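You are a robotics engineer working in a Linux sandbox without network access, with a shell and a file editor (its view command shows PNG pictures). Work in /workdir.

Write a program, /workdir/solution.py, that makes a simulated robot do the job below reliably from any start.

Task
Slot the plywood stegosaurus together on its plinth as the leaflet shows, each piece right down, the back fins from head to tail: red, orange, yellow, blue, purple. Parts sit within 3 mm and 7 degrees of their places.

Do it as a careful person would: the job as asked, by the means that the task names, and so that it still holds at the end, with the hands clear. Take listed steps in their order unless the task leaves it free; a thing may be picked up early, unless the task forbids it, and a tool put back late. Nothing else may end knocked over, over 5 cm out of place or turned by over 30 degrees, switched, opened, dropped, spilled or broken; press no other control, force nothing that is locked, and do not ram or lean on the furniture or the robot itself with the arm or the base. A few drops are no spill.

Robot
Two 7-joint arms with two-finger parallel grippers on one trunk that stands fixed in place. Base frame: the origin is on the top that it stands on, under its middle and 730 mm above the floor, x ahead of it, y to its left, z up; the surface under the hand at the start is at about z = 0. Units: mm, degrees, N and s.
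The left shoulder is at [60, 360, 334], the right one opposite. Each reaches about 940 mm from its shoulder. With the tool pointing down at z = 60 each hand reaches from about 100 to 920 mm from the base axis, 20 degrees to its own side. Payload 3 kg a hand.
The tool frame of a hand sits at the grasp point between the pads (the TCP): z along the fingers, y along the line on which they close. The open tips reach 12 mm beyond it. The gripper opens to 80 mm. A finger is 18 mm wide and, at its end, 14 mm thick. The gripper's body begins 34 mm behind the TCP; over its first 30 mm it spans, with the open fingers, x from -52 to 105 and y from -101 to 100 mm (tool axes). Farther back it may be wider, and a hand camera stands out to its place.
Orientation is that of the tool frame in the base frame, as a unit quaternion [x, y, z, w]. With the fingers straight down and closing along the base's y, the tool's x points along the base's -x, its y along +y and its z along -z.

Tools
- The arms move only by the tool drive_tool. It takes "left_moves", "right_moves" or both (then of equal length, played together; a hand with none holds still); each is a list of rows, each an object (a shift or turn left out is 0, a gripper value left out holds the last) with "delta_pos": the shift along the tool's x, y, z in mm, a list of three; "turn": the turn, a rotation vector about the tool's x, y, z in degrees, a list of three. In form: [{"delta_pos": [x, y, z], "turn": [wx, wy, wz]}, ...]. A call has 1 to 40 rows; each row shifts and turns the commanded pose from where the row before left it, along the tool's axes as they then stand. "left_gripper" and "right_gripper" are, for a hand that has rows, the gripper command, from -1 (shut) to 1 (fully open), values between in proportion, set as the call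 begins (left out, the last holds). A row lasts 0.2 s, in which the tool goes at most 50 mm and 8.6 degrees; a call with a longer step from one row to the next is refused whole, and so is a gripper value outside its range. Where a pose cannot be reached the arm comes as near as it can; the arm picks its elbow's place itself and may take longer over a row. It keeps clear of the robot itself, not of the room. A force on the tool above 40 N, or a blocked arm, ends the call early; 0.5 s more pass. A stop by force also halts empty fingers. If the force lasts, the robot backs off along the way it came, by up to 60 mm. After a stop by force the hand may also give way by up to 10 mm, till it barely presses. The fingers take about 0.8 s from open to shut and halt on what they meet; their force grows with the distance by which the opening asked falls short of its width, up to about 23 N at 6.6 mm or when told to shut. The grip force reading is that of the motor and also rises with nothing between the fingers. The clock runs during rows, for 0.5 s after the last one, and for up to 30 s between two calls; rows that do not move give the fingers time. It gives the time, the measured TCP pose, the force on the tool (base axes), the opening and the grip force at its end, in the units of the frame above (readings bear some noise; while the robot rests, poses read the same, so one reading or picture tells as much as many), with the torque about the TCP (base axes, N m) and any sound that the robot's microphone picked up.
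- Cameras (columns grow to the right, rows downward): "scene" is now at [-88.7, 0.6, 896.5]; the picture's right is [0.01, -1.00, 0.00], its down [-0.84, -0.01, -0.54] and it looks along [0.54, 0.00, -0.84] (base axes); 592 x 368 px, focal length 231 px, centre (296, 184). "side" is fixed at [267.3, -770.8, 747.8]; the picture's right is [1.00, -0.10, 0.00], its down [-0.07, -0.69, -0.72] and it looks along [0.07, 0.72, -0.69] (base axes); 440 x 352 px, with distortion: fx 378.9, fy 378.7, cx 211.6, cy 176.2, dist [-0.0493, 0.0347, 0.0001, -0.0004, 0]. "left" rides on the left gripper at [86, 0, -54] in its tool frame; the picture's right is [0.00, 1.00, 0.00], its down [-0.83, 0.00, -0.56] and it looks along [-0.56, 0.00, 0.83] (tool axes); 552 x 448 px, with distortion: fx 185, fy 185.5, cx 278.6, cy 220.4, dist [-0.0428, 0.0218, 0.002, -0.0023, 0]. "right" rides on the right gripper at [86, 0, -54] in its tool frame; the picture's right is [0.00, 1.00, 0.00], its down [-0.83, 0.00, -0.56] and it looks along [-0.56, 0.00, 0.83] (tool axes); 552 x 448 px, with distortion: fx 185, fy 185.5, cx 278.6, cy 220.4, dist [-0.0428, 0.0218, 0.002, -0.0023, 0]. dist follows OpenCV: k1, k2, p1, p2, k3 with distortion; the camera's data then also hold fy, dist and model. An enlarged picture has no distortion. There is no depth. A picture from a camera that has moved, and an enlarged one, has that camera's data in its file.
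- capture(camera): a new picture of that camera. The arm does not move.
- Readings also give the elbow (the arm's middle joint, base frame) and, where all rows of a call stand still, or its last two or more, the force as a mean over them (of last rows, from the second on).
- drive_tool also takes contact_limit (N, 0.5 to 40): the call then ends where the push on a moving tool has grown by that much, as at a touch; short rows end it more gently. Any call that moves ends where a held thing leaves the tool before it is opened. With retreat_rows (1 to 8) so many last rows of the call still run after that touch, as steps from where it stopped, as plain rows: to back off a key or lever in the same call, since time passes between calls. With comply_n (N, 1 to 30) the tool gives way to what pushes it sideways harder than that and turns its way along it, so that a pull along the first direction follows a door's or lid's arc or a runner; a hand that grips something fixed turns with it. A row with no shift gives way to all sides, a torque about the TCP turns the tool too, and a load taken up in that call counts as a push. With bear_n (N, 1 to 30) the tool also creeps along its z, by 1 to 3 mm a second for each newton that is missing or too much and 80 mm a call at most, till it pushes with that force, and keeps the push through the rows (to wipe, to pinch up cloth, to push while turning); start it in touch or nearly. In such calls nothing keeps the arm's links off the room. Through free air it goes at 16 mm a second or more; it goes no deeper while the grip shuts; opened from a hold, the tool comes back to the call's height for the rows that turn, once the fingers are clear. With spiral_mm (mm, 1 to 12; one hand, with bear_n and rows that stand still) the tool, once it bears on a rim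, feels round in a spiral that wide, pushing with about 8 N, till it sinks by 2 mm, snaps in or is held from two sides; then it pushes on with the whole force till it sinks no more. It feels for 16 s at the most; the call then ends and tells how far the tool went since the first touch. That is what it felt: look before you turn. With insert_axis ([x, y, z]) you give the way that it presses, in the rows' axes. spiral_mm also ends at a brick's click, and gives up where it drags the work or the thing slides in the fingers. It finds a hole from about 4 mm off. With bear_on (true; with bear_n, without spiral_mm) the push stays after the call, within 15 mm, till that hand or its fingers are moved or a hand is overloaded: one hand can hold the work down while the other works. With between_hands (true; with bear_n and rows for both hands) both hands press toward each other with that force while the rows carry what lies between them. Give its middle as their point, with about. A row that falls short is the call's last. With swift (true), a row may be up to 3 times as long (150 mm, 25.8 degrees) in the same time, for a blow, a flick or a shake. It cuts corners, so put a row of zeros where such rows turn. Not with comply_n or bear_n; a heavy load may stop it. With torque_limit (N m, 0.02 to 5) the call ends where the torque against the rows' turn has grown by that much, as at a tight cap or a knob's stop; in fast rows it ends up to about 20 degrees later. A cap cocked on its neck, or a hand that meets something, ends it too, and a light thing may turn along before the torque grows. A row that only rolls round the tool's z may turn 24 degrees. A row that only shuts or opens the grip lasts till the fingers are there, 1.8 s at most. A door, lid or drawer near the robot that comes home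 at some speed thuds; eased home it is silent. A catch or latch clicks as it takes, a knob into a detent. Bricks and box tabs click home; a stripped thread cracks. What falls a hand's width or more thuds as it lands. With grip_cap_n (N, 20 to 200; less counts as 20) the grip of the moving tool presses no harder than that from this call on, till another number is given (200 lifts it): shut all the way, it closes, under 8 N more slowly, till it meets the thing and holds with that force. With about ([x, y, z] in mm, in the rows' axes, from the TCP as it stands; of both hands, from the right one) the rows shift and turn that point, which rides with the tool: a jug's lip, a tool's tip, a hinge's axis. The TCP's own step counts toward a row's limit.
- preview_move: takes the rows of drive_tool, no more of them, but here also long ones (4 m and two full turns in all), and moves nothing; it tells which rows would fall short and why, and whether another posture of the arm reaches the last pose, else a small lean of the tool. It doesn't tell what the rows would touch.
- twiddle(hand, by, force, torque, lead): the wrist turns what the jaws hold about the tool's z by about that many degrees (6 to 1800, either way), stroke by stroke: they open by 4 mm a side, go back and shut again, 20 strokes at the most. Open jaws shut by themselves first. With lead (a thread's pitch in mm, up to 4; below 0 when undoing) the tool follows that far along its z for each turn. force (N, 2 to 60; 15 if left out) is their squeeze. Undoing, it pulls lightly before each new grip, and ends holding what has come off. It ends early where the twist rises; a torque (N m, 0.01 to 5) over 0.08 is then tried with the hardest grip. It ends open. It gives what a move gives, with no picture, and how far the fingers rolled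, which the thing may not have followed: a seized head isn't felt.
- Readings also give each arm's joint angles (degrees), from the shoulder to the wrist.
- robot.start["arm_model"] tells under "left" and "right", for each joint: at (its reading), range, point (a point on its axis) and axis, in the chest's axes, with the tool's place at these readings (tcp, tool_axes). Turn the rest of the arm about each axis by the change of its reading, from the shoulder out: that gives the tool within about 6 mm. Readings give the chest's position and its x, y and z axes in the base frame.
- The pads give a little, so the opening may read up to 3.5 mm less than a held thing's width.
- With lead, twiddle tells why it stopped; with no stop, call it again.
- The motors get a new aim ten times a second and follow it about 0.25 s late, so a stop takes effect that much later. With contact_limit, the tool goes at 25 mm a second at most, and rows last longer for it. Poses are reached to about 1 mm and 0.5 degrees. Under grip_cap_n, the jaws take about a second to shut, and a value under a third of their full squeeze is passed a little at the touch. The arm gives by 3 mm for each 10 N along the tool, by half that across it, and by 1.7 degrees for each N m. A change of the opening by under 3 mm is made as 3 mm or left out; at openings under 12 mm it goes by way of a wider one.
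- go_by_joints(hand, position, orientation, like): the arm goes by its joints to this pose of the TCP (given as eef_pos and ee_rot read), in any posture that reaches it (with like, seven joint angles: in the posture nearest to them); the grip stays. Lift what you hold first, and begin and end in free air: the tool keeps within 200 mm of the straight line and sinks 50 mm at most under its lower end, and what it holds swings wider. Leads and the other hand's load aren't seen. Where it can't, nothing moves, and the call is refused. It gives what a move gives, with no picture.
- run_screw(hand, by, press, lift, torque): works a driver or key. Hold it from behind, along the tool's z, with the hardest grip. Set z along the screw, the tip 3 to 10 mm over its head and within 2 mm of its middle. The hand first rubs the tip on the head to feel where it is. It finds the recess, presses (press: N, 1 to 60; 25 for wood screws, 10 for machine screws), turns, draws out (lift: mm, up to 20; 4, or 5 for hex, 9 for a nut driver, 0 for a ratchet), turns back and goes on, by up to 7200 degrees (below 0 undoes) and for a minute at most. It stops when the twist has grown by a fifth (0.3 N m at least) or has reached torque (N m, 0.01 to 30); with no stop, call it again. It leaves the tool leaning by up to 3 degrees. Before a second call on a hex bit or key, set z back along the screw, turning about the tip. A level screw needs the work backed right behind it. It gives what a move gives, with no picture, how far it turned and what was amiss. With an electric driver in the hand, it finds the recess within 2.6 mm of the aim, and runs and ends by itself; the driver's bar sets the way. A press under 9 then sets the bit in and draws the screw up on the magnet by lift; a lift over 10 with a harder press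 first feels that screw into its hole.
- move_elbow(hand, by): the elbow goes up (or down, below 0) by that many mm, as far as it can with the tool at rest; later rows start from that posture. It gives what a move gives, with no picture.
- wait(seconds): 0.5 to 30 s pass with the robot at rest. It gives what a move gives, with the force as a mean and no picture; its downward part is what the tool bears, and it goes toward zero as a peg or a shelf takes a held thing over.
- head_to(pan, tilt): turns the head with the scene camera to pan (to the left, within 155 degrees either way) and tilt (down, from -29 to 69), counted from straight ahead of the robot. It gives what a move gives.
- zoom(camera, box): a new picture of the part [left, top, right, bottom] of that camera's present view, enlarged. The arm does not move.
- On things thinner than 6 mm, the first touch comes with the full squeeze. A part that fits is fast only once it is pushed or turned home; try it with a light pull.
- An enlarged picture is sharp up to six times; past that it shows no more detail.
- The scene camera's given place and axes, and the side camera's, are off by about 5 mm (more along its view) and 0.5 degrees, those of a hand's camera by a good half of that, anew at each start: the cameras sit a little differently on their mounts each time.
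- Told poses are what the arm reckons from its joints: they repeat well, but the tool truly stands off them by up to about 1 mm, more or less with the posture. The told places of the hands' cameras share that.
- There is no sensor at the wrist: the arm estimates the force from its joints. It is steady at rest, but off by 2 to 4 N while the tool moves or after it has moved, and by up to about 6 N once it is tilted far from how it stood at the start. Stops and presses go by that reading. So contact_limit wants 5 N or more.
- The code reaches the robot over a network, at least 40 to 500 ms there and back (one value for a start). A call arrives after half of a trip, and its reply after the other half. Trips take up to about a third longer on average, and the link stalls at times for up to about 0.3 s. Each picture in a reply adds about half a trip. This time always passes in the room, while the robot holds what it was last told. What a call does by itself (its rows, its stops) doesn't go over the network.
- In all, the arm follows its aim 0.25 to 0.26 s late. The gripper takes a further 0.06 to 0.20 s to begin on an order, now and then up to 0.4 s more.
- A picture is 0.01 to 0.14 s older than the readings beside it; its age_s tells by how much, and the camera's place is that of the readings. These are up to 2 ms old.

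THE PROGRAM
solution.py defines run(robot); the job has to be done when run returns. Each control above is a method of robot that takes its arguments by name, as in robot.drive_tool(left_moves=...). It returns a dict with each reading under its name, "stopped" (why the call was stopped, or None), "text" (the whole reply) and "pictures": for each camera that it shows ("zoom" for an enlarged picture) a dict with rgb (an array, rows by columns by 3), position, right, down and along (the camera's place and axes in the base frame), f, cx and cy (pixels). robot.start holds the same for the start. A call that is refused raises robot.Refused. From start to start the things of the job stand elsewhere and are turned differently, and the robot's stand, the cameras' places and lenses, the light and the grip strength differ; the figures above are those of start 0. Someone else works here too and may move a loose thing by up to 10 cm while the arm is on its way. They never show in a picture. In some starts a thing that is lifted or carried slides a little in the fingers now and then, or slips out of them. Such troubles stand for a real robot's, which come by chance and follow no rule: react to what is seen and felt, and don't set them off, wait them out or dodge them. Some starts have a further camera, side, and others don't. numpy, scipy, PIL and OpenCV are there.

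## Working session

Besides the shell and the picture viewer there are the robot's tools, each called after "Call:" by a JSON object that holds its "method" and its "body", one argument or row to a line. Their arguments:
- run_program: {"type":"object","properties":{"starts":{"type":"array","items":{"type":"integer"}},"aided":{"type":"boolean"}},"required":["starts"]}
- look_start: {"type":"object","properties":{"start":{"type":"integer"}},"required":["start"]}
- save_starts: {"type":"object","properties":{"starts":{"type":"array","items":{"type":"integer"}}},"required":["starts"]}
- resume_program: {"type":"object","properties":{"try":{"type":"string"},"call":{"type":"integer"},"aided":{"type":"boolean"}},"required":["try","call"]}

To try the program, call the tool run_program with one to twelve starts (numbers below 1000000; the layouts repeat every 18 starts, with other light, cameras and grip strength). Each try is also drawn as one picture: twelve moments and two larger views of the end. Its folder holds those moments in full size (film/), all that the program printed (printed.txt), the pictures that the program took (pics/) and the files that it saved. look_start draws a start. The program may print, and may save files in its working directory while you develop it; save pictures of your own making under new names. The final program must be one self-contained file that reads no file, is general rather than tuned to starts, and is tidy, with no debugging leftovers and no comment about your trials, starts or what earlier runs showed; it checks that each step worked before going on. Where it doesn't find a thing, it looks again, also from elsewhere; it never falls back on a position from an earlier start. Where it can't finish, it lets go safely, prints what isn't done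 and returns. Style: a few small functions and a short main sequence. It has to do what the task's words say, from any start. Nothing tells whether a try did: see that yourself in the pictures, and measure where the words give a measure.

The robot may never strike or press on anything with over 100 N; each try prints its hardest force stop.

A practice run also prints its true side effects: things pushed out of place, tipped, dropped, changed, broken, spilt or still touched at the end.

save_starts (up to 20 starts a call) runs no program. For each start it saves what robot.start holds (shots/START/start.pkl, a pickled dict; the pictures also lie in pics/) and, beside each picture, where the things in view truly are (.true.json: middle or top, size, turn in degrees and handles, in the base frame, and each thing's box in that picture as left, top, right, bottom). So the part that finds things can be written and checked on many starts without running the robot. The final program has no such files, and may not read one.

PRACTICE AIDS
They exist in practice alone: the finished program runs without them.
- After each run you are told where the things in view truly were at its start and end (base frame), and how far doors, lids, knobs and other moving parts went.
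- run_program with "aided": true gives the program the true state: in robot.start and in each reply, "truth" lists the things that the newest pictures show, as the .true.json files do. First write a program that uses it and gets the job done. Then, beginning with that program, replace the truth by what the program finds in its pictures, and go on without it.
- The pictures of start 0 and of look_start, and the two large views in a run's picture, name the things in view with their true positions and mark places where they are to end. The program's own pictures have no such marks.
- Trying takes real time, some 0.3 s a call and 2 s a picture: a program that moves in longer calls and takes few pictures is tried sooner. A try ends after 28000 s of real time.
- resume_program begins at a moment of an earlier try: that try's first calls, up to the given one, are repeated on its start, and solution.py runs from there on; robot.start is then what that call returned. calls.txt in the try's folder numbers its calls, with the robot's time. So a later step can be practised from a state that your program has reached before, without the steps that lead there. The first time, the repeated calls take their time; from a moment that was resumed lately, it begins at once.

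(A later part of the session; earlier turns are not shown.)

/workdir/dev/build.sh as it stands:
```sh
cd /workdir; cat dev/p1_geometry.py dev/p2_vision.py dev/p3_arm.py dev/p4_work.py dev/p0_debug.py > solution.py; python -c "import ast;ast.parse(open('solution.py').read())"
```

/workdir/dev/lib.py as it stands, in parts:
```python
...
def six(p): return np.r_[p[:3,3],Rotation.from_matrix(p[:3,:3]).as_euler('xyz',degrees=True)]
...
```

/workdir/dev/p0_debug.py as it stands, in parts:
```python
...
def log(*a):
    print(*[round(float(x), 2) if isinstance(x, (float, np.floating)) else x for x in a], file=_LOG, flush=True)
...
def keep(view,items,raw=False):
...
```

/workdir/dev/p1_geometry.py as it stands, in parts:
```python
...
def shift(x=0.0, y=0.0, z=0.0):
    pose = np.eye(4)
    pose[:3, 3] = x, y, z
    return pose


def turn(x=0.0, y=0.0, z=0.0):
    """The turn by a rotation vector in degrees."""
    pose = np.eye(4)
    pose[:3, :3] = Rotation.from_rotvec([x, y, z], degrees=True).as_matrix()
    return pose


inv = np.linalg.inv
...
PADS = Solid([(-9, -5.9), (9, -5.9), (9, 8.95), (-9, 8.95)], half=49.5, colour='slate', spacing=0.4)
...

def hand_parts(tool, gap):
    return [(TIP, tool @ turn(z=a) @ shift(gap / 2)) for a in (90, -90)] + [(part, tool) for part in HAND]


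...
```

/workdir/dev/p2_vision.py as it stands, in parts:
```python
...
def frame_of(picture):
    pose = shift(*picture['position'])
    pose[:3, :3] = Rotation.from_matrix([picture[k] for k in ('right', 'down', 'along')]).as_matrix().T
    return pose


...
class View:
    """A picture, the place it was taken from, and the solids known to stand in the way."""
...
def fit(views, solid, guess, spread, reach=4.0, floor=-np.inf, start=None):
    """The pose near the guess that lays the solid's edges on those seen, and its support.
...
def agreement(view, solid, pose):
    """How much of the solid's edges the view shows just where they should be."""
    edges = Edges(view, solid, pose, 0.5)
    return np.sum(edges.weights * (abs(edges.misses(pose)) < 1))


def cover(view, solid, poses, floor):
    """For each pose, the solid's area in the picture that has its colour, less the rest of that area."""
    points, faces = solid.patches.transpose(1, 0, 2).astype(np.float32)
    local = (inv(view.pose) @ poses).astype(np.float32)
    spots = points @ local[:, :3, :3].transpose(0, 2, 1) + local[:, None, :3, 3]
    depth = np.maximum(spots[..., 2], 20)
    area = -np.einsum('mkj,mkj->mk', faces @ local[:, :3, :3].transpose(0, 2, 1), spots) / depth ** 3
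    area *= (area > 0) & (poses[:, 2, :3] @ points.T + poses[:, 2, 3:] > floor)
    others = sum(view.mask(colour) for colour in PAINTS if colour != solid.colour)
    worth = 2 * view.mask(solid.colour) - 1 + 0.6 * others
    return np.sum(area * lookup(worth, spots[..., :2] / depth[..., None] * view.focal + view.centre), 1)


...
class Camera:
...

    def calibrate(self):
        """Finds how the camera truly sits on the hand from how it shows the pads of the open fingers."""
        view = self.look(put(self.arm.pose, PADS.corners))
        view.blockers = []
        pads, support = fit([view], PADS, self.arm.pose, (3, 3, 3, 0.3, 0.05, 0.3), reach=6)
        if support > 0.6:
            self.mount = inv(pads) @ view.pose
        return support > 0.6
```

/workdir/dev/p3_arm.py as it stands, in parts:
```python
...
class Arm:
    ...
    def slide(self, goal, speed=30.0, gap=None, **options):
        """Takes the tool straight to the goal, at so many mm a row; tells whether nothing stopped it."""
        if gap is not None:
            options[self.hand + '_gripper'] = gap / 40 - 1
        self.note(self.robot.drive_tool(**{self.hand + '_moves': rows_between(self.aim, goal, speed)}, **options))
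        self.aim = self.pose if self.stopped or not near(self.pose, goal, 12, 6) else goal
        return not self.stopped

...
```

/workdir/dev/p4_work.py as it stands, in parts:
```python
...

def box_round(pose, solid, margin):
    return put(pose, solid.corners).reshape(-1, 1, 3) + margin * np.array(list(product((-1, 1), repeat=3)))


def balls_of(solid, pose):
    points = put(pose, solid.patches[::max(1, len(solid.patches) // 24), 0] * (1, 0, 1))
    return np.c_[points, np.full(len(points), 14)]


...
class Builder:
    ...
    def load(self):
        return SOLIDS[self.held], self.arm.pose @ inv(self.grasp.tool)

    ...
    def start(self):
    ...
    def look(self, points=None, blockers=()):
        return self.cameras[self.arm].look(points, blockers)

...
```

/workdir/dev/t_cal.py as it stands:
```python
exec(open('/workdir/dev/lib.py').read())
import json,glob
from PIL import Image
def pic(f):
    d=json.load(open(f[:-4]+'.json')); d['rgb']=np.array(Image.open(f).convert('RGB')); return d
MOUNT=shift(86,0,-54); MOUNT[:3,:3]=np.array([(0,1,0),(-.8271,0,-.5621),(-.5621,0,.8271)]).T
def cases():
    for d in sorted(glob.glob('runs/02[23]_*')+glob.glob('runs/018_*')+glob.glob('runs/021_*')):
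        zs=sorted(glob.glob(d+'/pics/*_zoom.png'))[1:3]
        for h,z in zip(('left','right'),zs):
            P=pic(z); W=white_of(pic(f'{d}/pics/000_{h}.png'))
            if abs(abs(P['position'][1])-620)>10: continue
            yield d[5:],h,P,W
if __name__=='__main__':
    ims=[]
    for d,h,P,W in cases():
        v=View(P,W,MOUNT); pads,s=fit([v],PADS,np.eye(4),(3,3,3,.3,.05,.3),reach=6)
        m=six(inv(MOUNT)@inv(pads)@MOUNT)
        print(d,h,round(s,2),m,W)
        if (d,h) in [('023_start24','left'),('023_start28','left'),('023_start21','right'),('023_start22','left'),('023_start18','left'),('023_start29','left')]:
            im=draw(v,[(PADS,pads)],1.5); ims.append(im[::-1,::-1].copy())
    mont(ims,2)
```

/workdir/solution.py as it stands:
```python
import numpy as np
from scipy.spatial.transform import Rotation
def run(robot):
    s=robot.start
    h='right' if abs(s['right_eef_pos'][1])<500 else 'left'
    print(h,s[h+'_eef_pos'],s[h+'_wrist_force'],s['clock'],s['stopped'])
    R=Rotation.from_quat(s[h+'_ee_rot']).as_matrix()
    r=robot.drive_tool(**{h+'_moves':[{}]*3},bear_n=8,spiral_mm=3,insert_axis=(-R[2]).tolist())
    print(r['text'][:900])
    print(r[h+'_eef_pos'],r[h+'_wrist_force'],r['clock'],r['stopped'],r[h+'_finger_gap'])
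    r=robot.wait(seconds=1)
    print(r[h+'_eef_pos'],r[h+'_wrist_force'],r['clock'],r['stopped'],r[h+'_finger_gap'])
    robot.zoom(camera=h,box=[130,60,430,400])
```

```bash
cd /workdir; cat runs/024_start29/printed.txt | tail -5 | cut -c1-300; ls runs/024_start29 runs/024_start29/pics; sed -n 160,215p runs/023_start29/log.txt | cut -c1-150
```

```text
the right tool went since the first touch: [-2.4, -0.6, 0.2]
chest position: [0.2, -0.1, 334.0]
chest axes: [[1.0, 0.0, 0.0001], [0.0, 1.0, 0.0], [-0.000
[305.5, -0.2, 191.7] [1.2, 0.3, 8.7] 674.5 None 9.1
[305.3, -0.2, 191.6] [0.9, 0.3, 8.7] 676.2 None 9.1
runs/024_start29:
calls.txt
film
film.png
pics
printed.txt
solution.py

runs/024_start29/pics:
496_zoom.json
496_zoom.png
  SLID [-0.12  1.55  2.32  0.06  4.94  0.02] 1.0 106.67 9.1
      (k16)
travel right [307.61  -1.18 261.  ] cost 0.0 [101.  18. -64. 120.  40.  99.  21.]
  hold [-0.05  0.04  0.12 -0.02  0.01 -0.13] 1.0 111.22 9.1
  seat [288.68  -0.93   1.11  -0.23  -0.1  -89.81] 0.99
  hold [-0.31 -0.    0.57  0.02 -0.48  0.02] 0.99 109.54 9.1
  seat [288.73  -0.86   1.02  -0.3   -0.11 -89.83] 0.99
  down 15.25 [-0.8  1.1  2.4]
  DOWN2 15.25 [-1.9  0.7  1. ]
  hold [ 0.35 -0.01 -0.62 -0.02  0.31  0.02] 1.0 109.13 9.1
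  seat [288.32  -0.52   1.06  -0.23  -0.11 -89.97] 1.0
  down 14.52 [-2.3 -0.2  1.5]
  DOWN2 14.12 [-1.7  0.4  1.7]
  hold [-0.    0.03 -0.01 -0.01 -0.22 -0.1 ] 0.96 108.42 9.1
  seat [288.28  -0.73   1.07  -0.24  -0.13 -89.96] 0.99
  down 14.41 [-1.6  0.3  1.7]
  DOWN2 14.41 [-2.4  0.2  0. ]
  hold [-0.    0.03 -0.17 -0.04 -0.61 -0.  ] 0.99 109.39 9.1
  seat [288.13  -0.59   1.01  -0.25  -0.12 -89.95] 0.99
  down 14.45 [-1.1  0.1  1.7]
  DOWN2 14.35 [-1.9  0.8  1.3]
  hold [ 0.05 -0.01 -0.21  0.   -0.76  0.01] 1.0 108.56 9.1
  seat [287.91  -0.28   1.01  -0.25  -0.12 -90.  ] 0.99
  down 14.19 [-2.  -0.8  1.9]
  DOWN2 14.29 [-1.8  0.2  0.9]
  hold [-0.11 -0.07  0.35  0.08  0.72  0.13] 1.0 107.46 9.1
  seat [287.81  -0.01   1.14  -0.3   -0.12 -90.07] 0.99
  down 14.19 [-1.5  0.2  1.4]
  DOWN2 14.39 [-0.4 -0.2  0.9]
  hold [-0.03  0.06 -0.06 -0.04 -0.33 -0.08] 1.0 108.18 9.1
  seat [287.93  -0.41   0.94  -0.24  -0.12 -90.09] 0.99
  down 14.36 [-0.8  0.6  1.3]
  DOWN2 14.36 [-1.2 -0.1  1.3]
  hold [-0.03 -0.02  0.11  0.01  0.12  0.05] 1.0 108.37 9.1
  seat [287.67   0.08   1.04  -0.24  -0.12 -90.11] 0.99
  down 14.55 [-1.7  1.5  2.6]
  DOWN2 14.45 [-2.3  0.5  1.3]
TROUBLE yellow it does not go into its slot [306.8  -0.5 210.2] 9.1
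travel right [307.64  -1.15 260.85] cost 0.0 [ 96.  14. -57. 121.  37.  96.  24.]
  hold [-0.02  0.04 -0.06 -0.03 -0.54 -0.1 ] 0.85 110.74 9.1
  seat [287.15  -0.72   0.72  -0.38  -0.15 -90.09] 0.99
  hold [-0.03 -0.03  0.17  0.03  0.47  0.08] 1.0 109.96 9.1
  seat [287.75  -0.51   1.    -0.23  -0.15 -90.13] 0.99
  down 14.6 [-1.6 -0.3  1.2]
  DOWN2 14.5 [-1.8  1.6  1.9]
  hold [ 0.01 -0.04 -0.17  0.04 -0.46  0.06] 1.0 107.28 9.1
  seat [287.88  -0.5    0.96  -0.29  -0.14 -90.09] 0.99
  down 14.53 [-1.9  0.8  1.2]
  DOWN2 14.23 [-2.   0.6  0.5]
  SLID [-0.77  0.05 -1.23 -0.03 -4.   -0.13] 0.86 107.69 9.1
      (k17)
  seat [287.83  -0.36   0.94  -0.25  -0.14 -90.09] 0.99
  down 1.1 [-0.7  1.   1.4]
  seated yellow 0.98
  sits yellow [-0.25  0.13  0.63 -0.06  0.16  0.05]
options blue 6 [(5.5, 'l', 9), (6.5, 'l', 9), (26.8, 'l', 9), (30.0, 'l', 9), (34.8, 'l', 9), (44.1, 'l', 9)]
```

View /workdir/runs/024_start29/film.png

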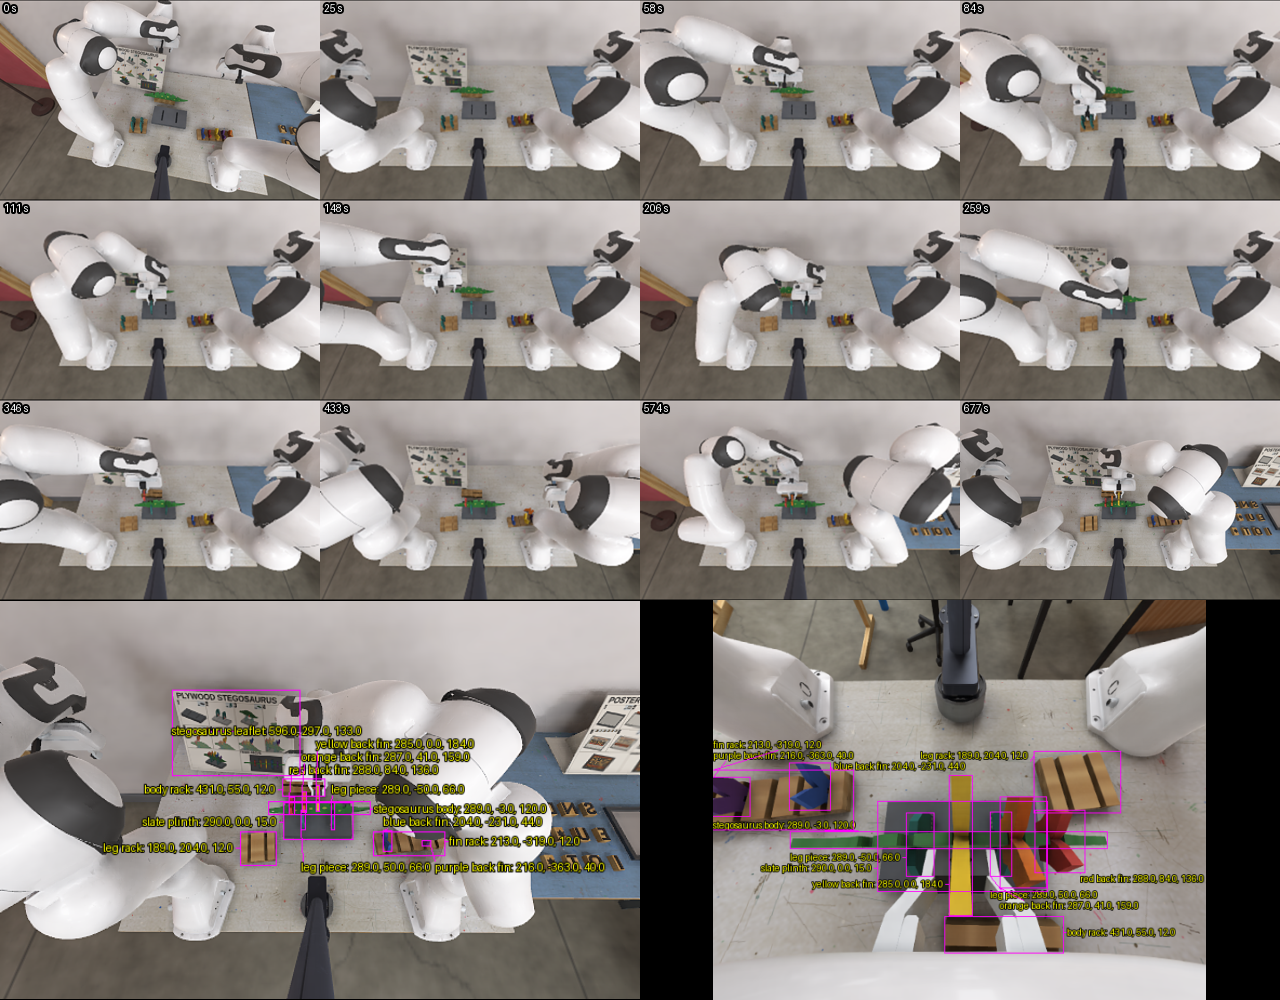

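```bash
cd /workdir; cp dev/solution_023.py solution.py; cat dev/t_hold4.py; grep -h -A1 'SLID' runs/023_*/log.txt | grep SLID | cut -c1-100 | wc -l; for d in runs/023_*; do grep -A1 SLID $d/log.txt | paste - - - | cut -c1-110 | sed "s|^|$(basename $d)|"; done | grep -v start28 | head -60
```

```text
exec(open('/workdir/dev/lib.py').read())
IN_HAND = (10, 0.5, 10, 0.5, 10, 0.5)
ims=[]
for f in sys.argv[1:]:
    view,items=loadk(f); solid,pose=items[0][:2]
    tool=[p for s,p in view.blockers if s is PALM][0]
    res=[]
    for a in range(-20,21,4):
      for x,z in product((-3,0,3),repeat=2):
        p,s=fit([view],solid,tool@shift(x,0,z)@turn(y=a)@inv(tool)@pose,IN_HAND,2)
        if not any(near(p,q[0],.7,.7) for q in res): res.append((p,s,agreement(view,solid,p)))
    res.sort(key=lambda r:-r[2]); print(f, 'chosen',six(inv(pose)@tool)[[0,2,4]])
    for p,s,a in res[:5]: print('   ',six(inv(p)@tool)[[0,2,4]],round(s,2),round(a,1), 'foot',(inv(pose)@p)[[0,2],3])
    raw=cv2.resize(np.clip(170*np.clip(view.image,0,9)**.6,0,255).astype(np.uint8)[:448,:,::-1],None,fx=2,fy=2,interpolation=cv2.INTER_CUBIC)[::-1,::-1]
    c=int(raw.shape[1]-2*view.project(put(pose,solid.middle))[0])
    ims+= [i[:,c-75:c+75] for i in (raw,draw(view,[(solid,pose)],2,True,.6))]
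mont(ims,10)
7
023_start21  SLID [  3.12   0.79 -29.08   0.43  23.79  -0.06] 1.0 92.41 7.8	      (k9)	
023_start25  SLID [ 7.75  0.25 -4.35 -0.05 12.84 -0.04] 1.0 75.73 8.3	      (k1)	--
023_start25  SLID [-6.07 -0.22 -1.19 -0.37 14.09  0.21] 0.98 78.89 8.3	      (k2)	--
023_start25  SLID [  5.47   0.25   2.97   0.16 -17.59  -0.05] 1.0 72.99 8.3	      (k3)	
023_start29  SLID [-1.19 -0.    0.15 -0.37 -0.03  3.32] 0.79 140.42 25.8	      (k10)	--
023_start29  SLID [-0.12  1.55  2.32  0.06  4.94  0.02] 1.0 106.67 9.1	      (k16)	--
023_start29  SLID [-0.77  0.05 -1.23 -0.03 -4.   -0.13] 0.86 107.69 9.1	      (k17)	
```

```bash
cd /workdir; python dev/t_hold4.py runs/023_start29/k016.pkl runs/023_start29/k017.pkl runs/023_start25/k00[123].pkl; sed -n '/options front/,/seated front/p' runs/023_start25/log.txt | cut -c1-140
```

```text
runs/023_start29/k016.pkl chosen [ 18.51  40.94 -49.8 ]
    [ 18.49  40.92 -49.86] 1.0 106.7 foot [0.05 0.  ]
    [ 19.81  42.44 -44.9 ] 1.0 103.2 foot [-4.86  0.35]
    [ 18.37  40.3  -48.78] 0.58 97.7 foot [-0.58  0.98]
    [ 19.08  41.3  -46.75] 0.58 95.8 foot [-2.75  0.72]
    [ 20.05  41.19 -45.75] 0.58 95.3 foot [-4.41  1.27]
runs/023_start29/k017.pkl chosen [ 20.03  41.05 -44.02]
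    [ 18.52  40.66 -48.19] 1.0 107.9 foot [ 4.51 -0.85]
    [ 20.04  41.04 -44.01] 0.86 107.5 foot [-0.02  0.02]
    [ 18.83  39.91 -48.21] 0.86 104.4 foot [ 4.17 -0.12]
    [ 19.44  40.54 -46.08] 0.86 102.8 foot [ 2.06 -0.16]
    [ 19.18  40.28 -46.99] 0.86 102.7 foot [ 2.96 -0.16]
runs/023_start25/k001.pkl chosen [ 20.6   52.94 -67.94]
    [ 20.63  52.96 -67.99] 1.0 75.5 foot [ 0.01 -0.04]
    [ 22.85  51.25 -75.08] 1.0 70.5 foot [ 4.3  -0.75]
    [ 21.95  44.29 -77.25] 0.55 69.6 foot [6.11 5.68]
    [ 21.41  50.54 -70.92] 0.58 68.0 foot [1.85 1.36]
    [ 20.89  61.98 -57.38] 0.57 65.9 foot [-11.3   -4.16]
runs/023_start25/k002.pkl chosen [ 23.96  47.78 -82.2 ]
    [ 23.97  47.79 -82.2 ] 0.98 78.9 foot [-0.   -0.01]
    [ 20.62  52.98 -68.14] 1.0 75.3 foot [-8.91  1.4 ]
    [ 22.6   43.71 -82.17] 0.7 71.7 foot [1.34 4.08]
    [ 22.51  51.63 -74.08] 1.0 70.5 foot [-5.61 -0.15]
    [ 22.79  47.95 -77.57] 0.58 69.7 foot [-2.62  1.83]
runs/023_start25/k003.pkl chosen [ 20.28  52.8  -64.61]
    [ 20.28  52.84 -64.61] 1.0 73.0 foot [ 0.   -0.04]
    [ 20.54  57.41 -58.79] 0.58 68.1 foot [-5.97 -2.23]
    [ 21.08  49.75 -71.4 ] 0.58 63.6 foot [5.23 0.91]
    [ 20.56  56.09 -60.53] 0.65 63.6 foot [-4.23 -1.69]
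    [ 19.5   49.29 -68.39] 0.58 62.8 foot [4.08 2.33]
options front legs 9 [(1.8, 'l', 9), (2.7, 'r', 9), (3.1, 'r', 9), (6.4, 'l', 9), (11.3, 'r', 9), (11.3, 'r', 9)]
travel left [246.5  197.25 217.45] cost 0.28 [ 16. -23.   4. 163.  32.  78.  27.]
  chose left [236.34 192.14  12.12  -0.12  -0.5   25.93] [ 12.   0.  72. 180. -45. 180.] 9 [ 0.  0. 45.]
  measure [236.76 192.42  12.87  -0.01  -0.36  25.97] 1.0 [0.51 0.06 0.75 0.11 0.15 0.05]
  measure [236.2  192.06  12.39  -0.1   -0.34  25.91] 1.0 [-0.67 -0.07 -0.48 -0.08  0.01 -0.06]
  gripped 9.0 9 [ 1.1 -0.3  1.9] [-0.84 -0.26  0.8   0.03  0.11 -0.11]
  hold [-0.21  0.17  0.06 -0.1  -0.01 -0.07] 0.93 114.05 9.0
travel left [253.07   0.28 215.95] cost 0.0 [ 38.   4.  10. 134.  32.  78.  31.]
  hold [ 0.03 -0.01  0.02  0.02  0.11  0.07] 0.98 103.68 9.0
  seat [242.38 -50.48   0.55   0.22   0.02 -89.96] 0.9
  hold [-0.05 -0.02  0.   -0.02 -0.08 -0.  ] 0.98 99.69 9.0
  seat [241.6  -49.88   0.36   0.28   0.01 -89.9 ] 0.92
  down 0.45 [ 0.3 -0.2  0.5]
  seated front legs 1.0
```

View /workdir/pics/m.png

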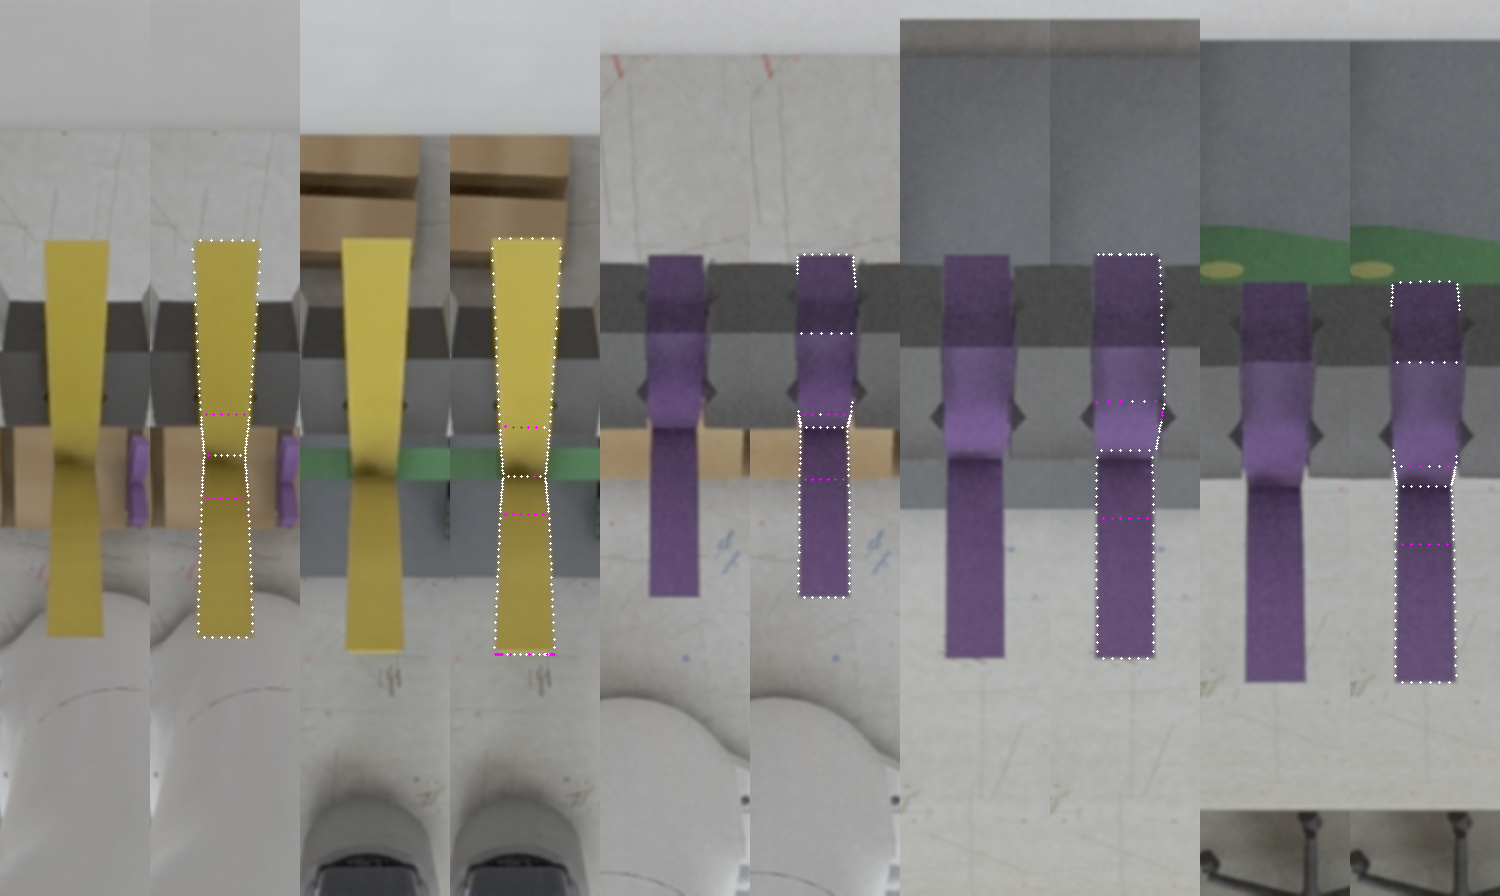

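```bash
cd /workdir; cp dev/p4_work.py dev/p4_v4.py; cp dev/p2_vision.py dev/p2_v4.py; python - <<'EOF'
import re
s=open('dev/p2_vision.py').read()
s=s.replace('''def cover(view, solid, poses, floor):''','''def settle(views, solid, guess, spread, reach, steps, floor=-np.inf):
    """The fit that the views bear out best, of those begun at these steps from the guess."""
    fits = (fit(views, solid, guess, spread, reach, floor, guess @ shift(*step)) for step in steps)
    return max(fits, key=lambda result: sum(agreement(view, solid, result[0]) for view in views))


def cover(view, solid, poses, floor):''')
open('dev/p2_vision.py','w').write(s)
EOF
cat > dev/t_cal2.py <<'EOF'
exec(open('/workdir/dev/t_cal.py').read().split("if __name__")[0])
for d,h,P,W in cases():
    v=View(P,W,MOUNT); t=time.time()
    p0,s0=fit([v],PADS,np.eye(4),(3,3,3,.3,.05,.3),reach=6)
    p,s=settle([v],PADS,np.eye(4),(4,4,4,.3,.05,.3),4,product((-4,0,4),repeat=3))
    m=six(inv(MOUNT)@inv(p)@MOUNT); m0=six(inv(MOUNT)@inv(p0)@MOUNT)
    if s<.95 or abs(m-m0).max()>.15: print(d,h,round(s0,2),round(s,2),m0,m,round(agreement(v,PADS,p)),round(time.time()-t,1))
EOF
python dev/t_cal2.py
```

```text
018_start6 right 0.91 0.91 [ 1.11 -1.5  -4.    0.01 -0.02  0.16] [ 1.08 -1.5  -4.01  0.01 -0.    0.16] 100 0.4
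018_start7 left 0.94 0.94 [-0.41  1.77  0.79 -0.    0.01 -0.03] [-0.53  1.78  0.78 -0.    0.06 -0.06] 107 0.4
021_start7 left 0.92 0.92 [-0.64  1.79  0.78  0.    0.1  -0.09] [-0.64  1.79  0.78  0.    0.1  -0.09] 107 0.4
023_start18 left 0.89 0.89 [ 1.07 -2.89 -0.81  0.01  0.01  0.13] [ 1.07 -2.89 -0.81  0.01  0.01  0.13] 111 0.3
023_start19 left 0.9 0.9 [-3.16 -2.26 -1.23  0.01  0.02 -0.32] [-3.06 -2.27 -1.23  0.01 -0.02 -0.29] 111 0.3
023_start19 right 0.91 0.91 [-1.02  0.16  2.66  0.    0.01 -0.07] [-1.06  0.16  2.66  0.    0.03 -0.08] 114 0.3
023_start20 left 0.84 0.84 [ 2.04  2.37 -5.17 -0.    0.29  0.02] [ 2.05  2.37 -5.17 -0.    0.29  0.02] 104 0.3
023_start21 left 0.9 0.9 [ 1.59 -2.05  1.22 -0.   -0.31  0.52] [ 1.47 -2.04  1.21  0.   -0.26  0.5 ] 109 0.4
023_start22 right 0.9 0.9 [ 0.86 -0.69 -3.07  0.01  0.04  0.01] [ 0.87 -0.69 -3.07  0.01  0.04  0.01] 113 0.4
023_start24 right 0.9 0.9 [ 0.59 -0.04  1.65  0.01 -0.26  0.2 ] [ 0.59 -0.04  1.65  0.01 -0.26  0.2 ] 114 0.4
023_start25 left 0.92 0.92 [ 1.95 -1.58 -0.64  0.01 -0.16 -0.13] [ 1.96 -1.58 -0.64  0.01 -0.16 -0.12] 111 0.4
023_start26 right 0.89 0.91 [-1.07 -0.74  0.76  0.01 -0.17  0.1 ] [-1.02 -0.76  0.77  0.01 -0.2   0.11] 110 0.4
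023_start27 left 0.89 0.9 [-1.71  1.22 -1.47  0.    0.14  0.14] [-1.75  1.23 -1.46  0.    0.16  0.13] 112 0.4
023_start28 left 0.9 0.9 [-2.05 -1.24  6.22  0.    0.05  0.44] [-2.02 -1.25  6.22  0.    0.04  0.45] 102 0.4
023_start29 left 0.94 0.94 [-0.99 -4.89 -2.26  0.01  0.14  0.04] [-0.95 -4.89 -2.27  0.01  0.12  0.04] 109 0.3
```

```bash
cd /workdir; cat > dev/t_told.py <<'EOF'
exec(open('/workdir/dev/t_cal.py').read().split("if __name__")[0])
for k in range(0,18,2):
    s=pickle.load(open(f'shots/{k}/start.pkl','rb'))
    out=[]
    for h in ('left','right'):
        T=shift(*s[h+'_eef_pos']); T[:3,:3]=Rotation.from_quat(s[h+'_ee_rot']).as_matrix()
        out.append(six(inv(MOUNT)@inv(T)@frame_of(s['pictures'][h])))
    print(k,*out,s['pictures']['left']['f'],s['pictures']['left']['cx'])
for d,h,P,W in cases():
    if d in('023_start28','023_start24'):
        T=frame_of(P)@inv(MOUNT); print(d,h,six(T),P['f'],P['cx'],P['cy'],P['rgb'].shape)
EOF
python dev/t_told.py
```

```text
0 [-1.5   0.57 -1.55  0.07 -0.05 -0.02] [ 0.2  -1.07 -1.09  0.08 -0.07  0.03] 185.0 278.6
2 [-0.47  1.33 -0.87  0.08 -0.09  0.  ] [-0.67 -0.69 -0.59 -0.01  0.02 -0.01] 185.0 278.6
4 [ 0.1  -0.15 -1.55 -0.   -0.1   0.01] [ 0.8  -0.11 -0.56  0.07 -0.13  0.  ] 185.0 278.6
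6 [ 0.8   0.04 -1.66 -0.   -0.01  0.02] [ 0.85  0.31  0.06 -0.06 -0.06  0.09] 185.0 278.6
8 [-0.97  1.15 -1.15  0.04  0.09  0.01] [-0.85 -0.84 -0.73 -0.01  0.11  0.06] 185.0 278.6
10 [ 0.8   1.2  -0.88 -0.1   0.02  0.12] [-0.43  0.45  0.03 -0.11  0.03  0.2 ] 185.0 278.6
12 [-1.17 -0.15 -1.55  0.05  0.09 -0.  ] [ 0.39 -0.82 -0.95  0.01  0.03  0.01] 185.0 278.6
14 [ 0.83  0.74 -1.11 -0.06  0.04 -0.03] [-0.3   0.47 -0.16  0.01 -0.02 -0.07] 185.0 278.6
16 [-0.1  -0.43 -1.86 -0.06  0.05  0.05] [ 1.   -0.5  -0.34 -0.06  0.03  0.06] 185.0 278.6
023_start24 left [ 328.26  618.98  341.14 -179.99   -0.04  179.86] 424.9 268.5 44.3 (449, 552, 3)
023_start24 right [ 328.29 -620.3   339.88 -179.96   -0.01 -179.9 ] 421.4 275.7 41.3 (449, 552, 3)
023_start28 left [ 329.25  619.04  341.55 -179.94    0.16 -179.87] 424.9 271.0 47.9 (449, 552, 3)
023_start28 right [ 329.   -619.19  340.13 -179.88    0.22 -179.85] 419.6 279.2 43.3 (449, 552, 3)
```

```bash
cd /workdir; python - <<'EOF'
s=open('dev/p2_vision.py').read()
old=s[s.index('    def calibrate(self):'):]
new='''    def calibrate(self):
        """Finds how the camera truly sits on the hand from how it shows the open pads against the bare wall."""
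        views, rest = [], self.arm.aim
        for lean in (55, 30):
            self.arm.slide(rest @ turn(y=-lean))
            views.append(self.look(box_round(self.arm.pose, PADS, 8)))
            views[-1].pose, views[-1].blockers = self.mount, []
        self.arm.slide(rest)
        pads, support = settle(views, PADS, np.eye(4), (4, 4, 4, 0.3, 0.05, 0.3), 4, product((-5, 0, 5), repeat=3))
        for v in views: p, s = fit([v], PADS, np.eye(4), (4, 4, 4, 0.3, 0.05, 0.3), 1, start=pads); log('  pads', six(inv(self.mount) @ inv(p) @ self.mount), s, agreement(v, PADS, p)); keep(v, [(PADS, pads)])  #D
        if support > 0.75:
            self.mount = inv(pads) @ self.mount
        return support > 0.75
'''
s=s.replace(old,new)
open('dev/p2_vision.py','w').write(s)
s=open('dev/p4_work.py').read()
b=s[s.index('def box_round'):s.index('def balls_of')]
s=s.replace(b,'')
open('dev/p4_work.py','w').write(s)
s=open('dev/p1_geometry.py').read()
s=s.replace('def hand_parts(',b+'def hand_parts(')
open('dev/p1_geometry.py','w').write(s)
EOF
sh dev/build.sh; cat >> solution.py <<'EOF'
def run(robot):
    Builder(robot).start()
EOF
```

```text
(no output)
```

Call:
{"method": "run_program", "body": {
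  "starts": [24,28,21,20,100,101,102,103],
  "aided": true
}}

```text
start 24: the program ran to its end; ended at 40 s after 29 calls; force stops 0; side effects: none; picture: runs/025_start24/film.png
truly, at the start (base frame, mm): leg piece middle [309.0, 113.0, 62.0], turned 10.0 degrees; leg piece middle [319.0, 58.0, 62.0], turned 10.0 degrees; stegosaurus body middle [409.0, -97.0, 57.0], turned -90.0 degrees; red back fin middle [216.0, -433.0, 38.0], turned -18.0 degrees; orange back fin middle [176.0, -559.0, 42.0], turned -18.0 degrees; yellow back fin middle [203.0, -475.0, 46.0], turned -18.0 degrees; blue back fin middle [229.0, -391.0, 44.0], turned -18.0 degrees; purple back fin middle [189.0, -517.0, 40.0], turned -18.0 degrees; stegosaurus leaflet middle [594.0, 84.0, 133.0], turned -93.0 degrees; body rack middle [409.0, -94.0, 12.0], turned 0.0 degrees; star type block middle [140.0, -930.0, 12.0], turned -90.0 degrees; letter o type block middle [240.0, -930.0, 12.0], turned -90.0 degrees; letter t type block middle [140.0, -1005.0, 12.0], turned -90.0 degrees; slate plinth middle [290.0, -150.0, 15.0], turned -90.0 degrees; leg rack middle [314.0, 86.0, 12.0], turned -80.0 degrees; star type block middle [240.0, -1005.0, 12.0], turned -90.0 degrees
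truly, at the end (base frame, mm): leg piece middle [309.0, 113.0, 62.0], turned 10.0 degrees; leg piece middle [319.0, 58.0, 62.0], turned 10.0 degrees; stegosaurus body middle [409.0, -97.0, 57.0], turned -90.0 degrees; red back fin middle [216.0, -433.0, 38.0], turned -18.0 degrees; orange back fin middle [176.0, -559.0, 42.0], turned -18.0 degrees; yellow back fin middle [203.0, -475.0, 46.0], turned -18.0 degrees; blue back fin middle [229.0, -391.0, 44.0], turned -18.0 degrees; purple back fin middle [189.0, -517.0, 40.0], turned -18.0 degrees; fin rack middle [203.0, -475.0, 12.0], turned -108.0 degrees

start 28: the program ran to its end; ended at 36 s after 28 calls; force stops 0; side effects: none; picture: runs/025_start28/film.png
truly, at the start (base frame, mm): leg piece middle [181.0, 146.0, 62.0], turned -30.0 degrees; leg piece middle [154.0, 98.0, 62.0], turned -30.0 degrees; stegosaurus body middle [431.0, -216.0, 57.0], turned -89.0 degrees; red back fin middle [264.0, -373.0, 38.0], turned -2.0 degrees; orange back fin middle [260.0, -505.0, 42.0], turned -2.0 degrees; yellow back fin middle [263.0, -417.0, 46.0], turned -2.0 degrees; blue back fin middle [265.0, -329.0, 44.0], turned -2.0 degrees; purple back fin middle [261.0, -461.0, 40.0], turned -2.0 degrees; fin rack middle [263.0, -417.0, 12.0], turned -92.0 degrees; body rack middle [431.0, -213.0, 12.0], turned 1.0 degrees; slate plinth middle [290.0, -150.0, 15.0], turned -90.0 degrees; stegosaurus leaflet middle [580.0, 179.0, 133.0], turned -95.0 degrees
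truly, at the end (base frame, mm): leg piece middle [181.0, 146.0, 62.0], turned -30.0 degrees; leg piece middle [154.0, 98.0, 62.0], turned -30.0 degrees; stegosaurus body middle [431.0, -216.0, 57.0], turned -89.0 degrees; red back fin middle [264.0, -373.0, 38.0], turned -2.0 degrees; orange back fin middle [260.0, -505.0, 42.0], turned -2.0 degrees; yellow back fin middle [263.0, -417.0, 46.0], turned -2.0 degrees; blue back fin middle [265.0, -329.0, 44.0], turned -2.0 degrees; purple back fin middle [261.0, -461.0, 40.0], turned -2.0 degrees; fin rack middle [263.0, -417.0, 12.0], turned -92.0 degrees

start 21: the program ran to its end; ended at 31 s after 28 calls; force stops 0; side effects: none; picture: runs/025_start21/film.png
truly, at the start (base frame, mm): leg piece middle [132.0, 203.0, 62.0], turned 12.0 degrees; leg piece middle [144.0, 148.0, 62.0], turned 12.0 degrees; stegosaurus body middle [385.0, -74.0, 57.0], turned -89.0 degrees; red back fin middle [293.0, -372.0, 38.0], turned 6.0 degrees; orange back fin middle [306.0, -503.0, 42.0], turned 6.0 degrees; yellow back fin middle [297.0, -415.0, 46.0], turned 6.0 degrees; blue back fin middle [288.0, -328.0, 44.0], turned 6.0 degrees; purple back fin middle [302.0, -459.0, 40.0], turned 6.0 degrees; fin rack middle [297.0, -415.0, 12.0], turned -84.0 degrees; body rack middle [385.0, -71.0, 12.0], turned 1.0 degrees; stegosaurus leaflet middle [552.0, 217.0, 133.0], turned -92.0 degrees
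truly, at the end (base frame, mm): leg piece middle [132.0, 203.0, 62.0], turned 12.0 degrees; leg piece middle [144.0, 148.0, 62.0], turned 12.0 degrees; stegosaurus body middle [385.0, -74.0, 57.0], turned -89.0 degrees; red back fin middle [293.0, -372.0, 38.0], turned 6.0 degrees; orange back fin middle [306.0, -503.0, 42.0], turned 6.0 degrees; yellow back fin middle [297.0, -415.0, 46.0], turned 6.0 degrees; blue back fin middle [288.0, -328.0, 44.0], turned 6.0 degrees; purple back fin middle [302.0, -459.0, 40.0], turned 6.0 degrees; fin rack middle [297.0, -415.0, 12.0], turned -84.0 degrees; letter p type block middle [290.0, -880.0, 12.0], turned -90.0 degrees; letter o type block middle [190.0, -880.0, 12.0], turned -90.0 degrees

start 20: the program ran to its end; ended at 39 s after 28 calls; force stops 0; side effects: none; picture: runs/025_start20/film.png
truly, at the start (base frame, mm): leg piece middle [194.0, 189.0, 62.0], turned 19.0 degrees; leg piece middle [212.0, 136.0, 62.0], turned 19.0 degrees; stegosaurus body middle [411.0, 2.0, 57.0], turned -91.0 degrees; red back fin middle [274.0, -312.0, 38.0], turned -13.0 degrees; orange back fin middle [243.0, -440.0, 42.0], turned -13.0 degrees; yellow back fin middle [263.0, -354.0, 46.0], turned -13.0 degrees; blue back fin middle [284.0, -269.0, 44.0], turned -13.0 degrees; purple back fin middle [253.0, -397.0, 40.0], turned -13.0 degrees; body rack middle [411.0, 5.0, 12.0], turned -1.0 degrees; fin rack middle [263.0, -354.0, 12.0], turned -103.0 degrees; slate plinth middle [290.0, -50.0, 15.0], turned -90.0 degrees; stegosaurus leaflet middle [591.0, 256.0, 133.0], turned -93.0 degrees; letter p type block middle [340.0, -830.0, 12.0], turned -90.0 degrees
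truly, at the end (base frame, mm): leg piece middle [194.0, 189.0, 62.0], turned 19.0 degrees; leg piece middle [212.0, 136.0, 62.0], turned 19.0 degrees; stegosaurus body middle [411.0, 2.0, 57.0], turned -91.0 degrees; red back fin middle [274.0, -312.0, 38.0], turned -13.0 degrees; orange back fin middle [243.0, -440.0, 42.0], turned -13.0 degrees; yellow back fin middle [263.0, -354.0, 46.0], turned -13.0 degrees; blue back fin middle [284.0, -269.0, 44.0], turned -13.0 degrees; purple back fin middle [253.0, -397.0, 40.0], turned -13.0 degrees; letter p type block middle [340.0, -830.0, 12.0], turned -90.0 degrees; letter o type block middle [240.0, -830.0, 12.0], turned -90.0 degrees; fin rack middle [263.0, -354.0, 12.0], turned -103.0 degrees; star type block middle [140.0, -830.0, 12.0], turned -90.0 degrees; letter d type block middle [340.0, -905.0, 12.0], turned -90.0 degrees; star type block middle [240.0, -905.0, 12.0], turned -90.0 degrees

start 100: the program ran to its end; ended at 31 s after 28 calls; force stops 0; side effects: none; picture: runs/025_start100/film.png
truly, at the start (base frame, mm): leg piece middle [181.0, 146.0, 62.0], turned -30.0 degrees; leg piece middle [154.0, 98.0, 62.0], turned -30.0 degrees; stegosaurus body middle [431.0, -216.0, 57.0], turned -89.0 degrees; red back fin middle [264.0, -373.0, 38.0], turned -2.0 degrees; orange back fin middle [260.0, -505.0, 42.0], turned -2.0 degrees; yellow back fin middle [263.0, -417.0, 46.0], turned -2.0 degrees; blue back fin middle [265.0, -329.0, 44.0], turned -2.0 degrees; purple back fin middle [261.0, -461.0, 40.0], turned -2.0 degrees; fin rack middle [263.0, -417.0, 12.0], turned -92.0 degrees; body rack middle [431.0, -213.0, 12.0], turned 1.0 degrees; stegosaurus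 leaflet middle [580.0, 179.0, 133.0], turned -95.0 degrees; slate plinth middle [290.0, -150.0, 15.0], turned -90.0 degrees
truly, at the end (base frame, mm): leg piece middle [181.0, 146.0, 62.0], turned -30.0 degrees; leg piece middle [154.0, 98.0, 62.0], turned -30.0 degrees; stegosaurus body middle [431.0, -216.0, 57.0], turned -89.0 degrees; red back fin middle [264.0, -373.0, 38.0], turned -2.0 degrees; orange back fin middle [260.0, -505.0, 42.0], turned -2.0 degrees; yellow back fin middle [263.0, -417.0, 46.0], turned -2.0 degrees; blue back fin middle [265.0, -329.0, 44.0], turned -2.0 degrees; purple back fin middle [261.0, -461.0, 40.0], turned -2.0 degrees; fin rack middle [263.0, -417.0, 12.0], turned -92.0 degrees

start 101: the program ran to its end; ended at 33 s after 29 calls; force stops 0; side effects: none; picture: runs/025_start101/film.png
truly, at the start (base frame, mm): leg piece middle [186.0, 231.0, 62.0], turned 7.0 degrees; leg piece middle [192.0, 175.0, 62.0], turned 7.0 degrees; stegosaurus body middle [431.0, 53.0, 57.0], turned -92.0 degrees; red back fin middle [208.0, -274.0, 38.0], turned 6.0 degrees; orange back fin middle [223.0, -405.0, 42.0], turned 6.0 degrees; yellow back fin middle [213.0, -317.0, 46.0], turned 6.0 degrees; blue back fin middle [203.0, -230.0, 44.0], turned 6.0 degrees; purple back fin middle [218.0, -361.0, 40.0], turned 6.0 degrees; body rack middle [431.0, 55.0, 12.0], turned -2.0 degrees; stegosaurus leaflet middle [596.0, 297.0, 133.0], turned -94.0 degrees; slate plinth middle [290.0, 0.0, 15.0], turned -90.0 degrees
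truly, at the end (base frame, mm): leg piece middle [186.0, 231.0, 62.0], turned 7.0 degrees; leg piece middle [192.0, 175.0, 62.0], turned 7.0 degrees; stegosaurus body middle [431.0, 53.0, 57.0], turned -92.0 degrees; red back fin middle [208.0, -274.0, 38.0], turned 6.0 degrees; orange back fin middle [223.0, -405.0, 42.0], turned 6.0 degrees; yellow back fin middle [213.0, -317.0, 46.0], turned 6.0 degrees; blue back fin middle [203.0, -230.0, 44.0], turned 6.0 degrees; purple back fin middle [218.0, -361.0, 40.0], turned 6.0 degrees; letter p type block middle [340.0, -780.0, 12.0], turned -90.0 degrees; letter o type block middle [240.0, -780.0, 12.0], turned -90.0 degrees; letter d type block middle [340.0, -855.0, 12.0], turned -90.0 degrees; star type block middle [140.0, -780.0, 12.0], turned -90.0 degrees; star type block middle [240.0, -855.0, 12.0], turned -90.0 degrees; letter t type block middle [140.0, -855.0, 12.0], turned -90.0 degrees

start 102: the program ran to its end; ended at 34 s after 28 calls; force stops 0; side effects: none; picture: runs/025_start102/film.png
truly, at the start (base frame, mm): leg piece middle [211.0, 261.0, 62.0], turned -33.0 degrees; leg piece middle [181.0, 214.0, 62.0], turned -33.0 degrees; stegosaurus body middle [432.0, -30.0, 57.0], turned -99.0 degrees; red back fin middle [233.0, -292.0, 38.0], turned -8.0 degrees; orange back fin middle [214.0, -422.0, 42.0], turned -8.0 degrees; yellow back fin middle [226.0, -335.0, 46.0], turned -8.0 degrees; blue back fin middle [239.0, -248.0, 44.0], turned -8.0 degrees; purple back fin middle [220.0, -379.0, 40.0], turned -8.0 degrees; stegosaurus leaflet middle [595.0, 187.0, 133.0], turned -90.0 degrees; body rack middle [433.0, -27.0, 12.0], turned -9.0 degrees; slate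 plinth middle [290.0, -50.0, 15.0], turned -90.0 degrees; fin rack middle [226.0, -335.0, 12.0], turned -98.0 degrees
truly, at the end (base frame, mm): leg piece middle [211.0, 261.0, 62.0], turned -33.0 degrees; leg piece middle [181.0, 214.0, 62.0], turned -33.0 degrees; stegosaurus body middle [432.0, -30.0, 57.0], turned -99.0 degrees; red back fin middle [233.0, -292.0, 38.0], turned -8.0 degrees; orange back fin middle [214.0, -422.0, 42.0], turned -8.0 degrees; yellow back fin middle [226.0, -335.0, 46.0], turned -8.0 degrees; blue back fin middle [239.0, -248.0, 44.0], turned -8.0 degrees; purple back fin middle [220.0, -379.0, 40.0], turned -8.0 degrees; letter p type block middle [340.0, -830.0, 12.0], turned -90.0 degrees; letter o type block middle [240.0, -830.0, 12.0], turned -90.0 degrees; star type block middle [140.0, -830.0, 12.0], turned -90.0 degrees; letter d type block middle [340.0, -905.0, 12.0], turned -90.0 degrees; star type block middle [240.0, -905.0, 12.0], turned -90.0 degrees; fin rack middle [226.0, -335.0, 12.0], turned -98.0 degrees

start 103: the program ran to its end; ended at 31 s after 28 calls; force stops 0; side effects: none; picture: runs/025_start103/film.png
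truly, at the start (base frame, mm): leg piece middle [364.0, 347.0, 62.0], turned 6.0 degrees; leg piece middle [370.0, 291.0, 62.0], turned 6.0 degrees; stegosaurus body middle [472.0, 4.0, 57.0], turned -102.0 degrees; red back fin middle [318.0, -193.0, 38.0], turned 0.0 degrees; orange back fin middle [319.0, -325.0, 42.0], turned 0.0 degrees; yellow back fin middle [319.0, -237.0, 46.0], turned 0.0 degrees; blue back fin middle [318.0, -149.0, 44.0], turned 0.0 degrees; purple back fin middle [319.0, -281.0, 40.0], turned 0.0 degrees; stegosaurus leaflet middle [594.0, 416.0, 133.0], turned -91.0 degrees; leg rack middle [367.0, 319.0, 12.0], turned -84.0 degrees; fin rack middle [319.0, -237.0, 12.0], turned -90.0 degrees; body rack middle [473.0, 6.0, 12.0], turned -12.0 degrees
truly, at the end (base frame, mm): leg piece middle [364.0, 347.0, 62.0], turned 6.0 degrees; leg piece middle [370.0, 291.0, 62.0], turned 6.0 degrees; stegosaurus body middle [472.0, 4.0, 57.0], turned -102.0 degrees; red back fin middle [318.0, -193.0, 38.0], turned 0.0 degrees; orange back fin middle [319.0, -325.0, 42.0], turned 0.0 degrees; yellow back fin middle [319.0, -237.0, 46.0], turned 0.0 degrees; blue back fin middle [318.0, -149.0, 44.0], turned 0.0 degrees; purple back fin middle [319.0, -281.0, 40.0], turned 0.0 degrees; letter p type block middle [340.0, -730.0, 12.0], turned -90.0 degrees; letter o type block middle [240.0, -730.0, 12.0], turned -90.0 degrees; letter d type block middle [340.0, -805.0, 12.0], turned -90.0 degrees; star type block middle [240.0, -805.0, 12.0], turned -90.0 degrees; star type block middle [140.0, -730.0, 12.0], turned -90.0 degrees; stegosaurus leaflet middle [594.0, 416.0, 133.0], turned -91.0 degrees; letter n type block middle [340.0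, -880.0, 12.0], turned -90.0 degrees; letter t type block middle [140.0, -805.0, 12.0], turned -90.0 degrees
```

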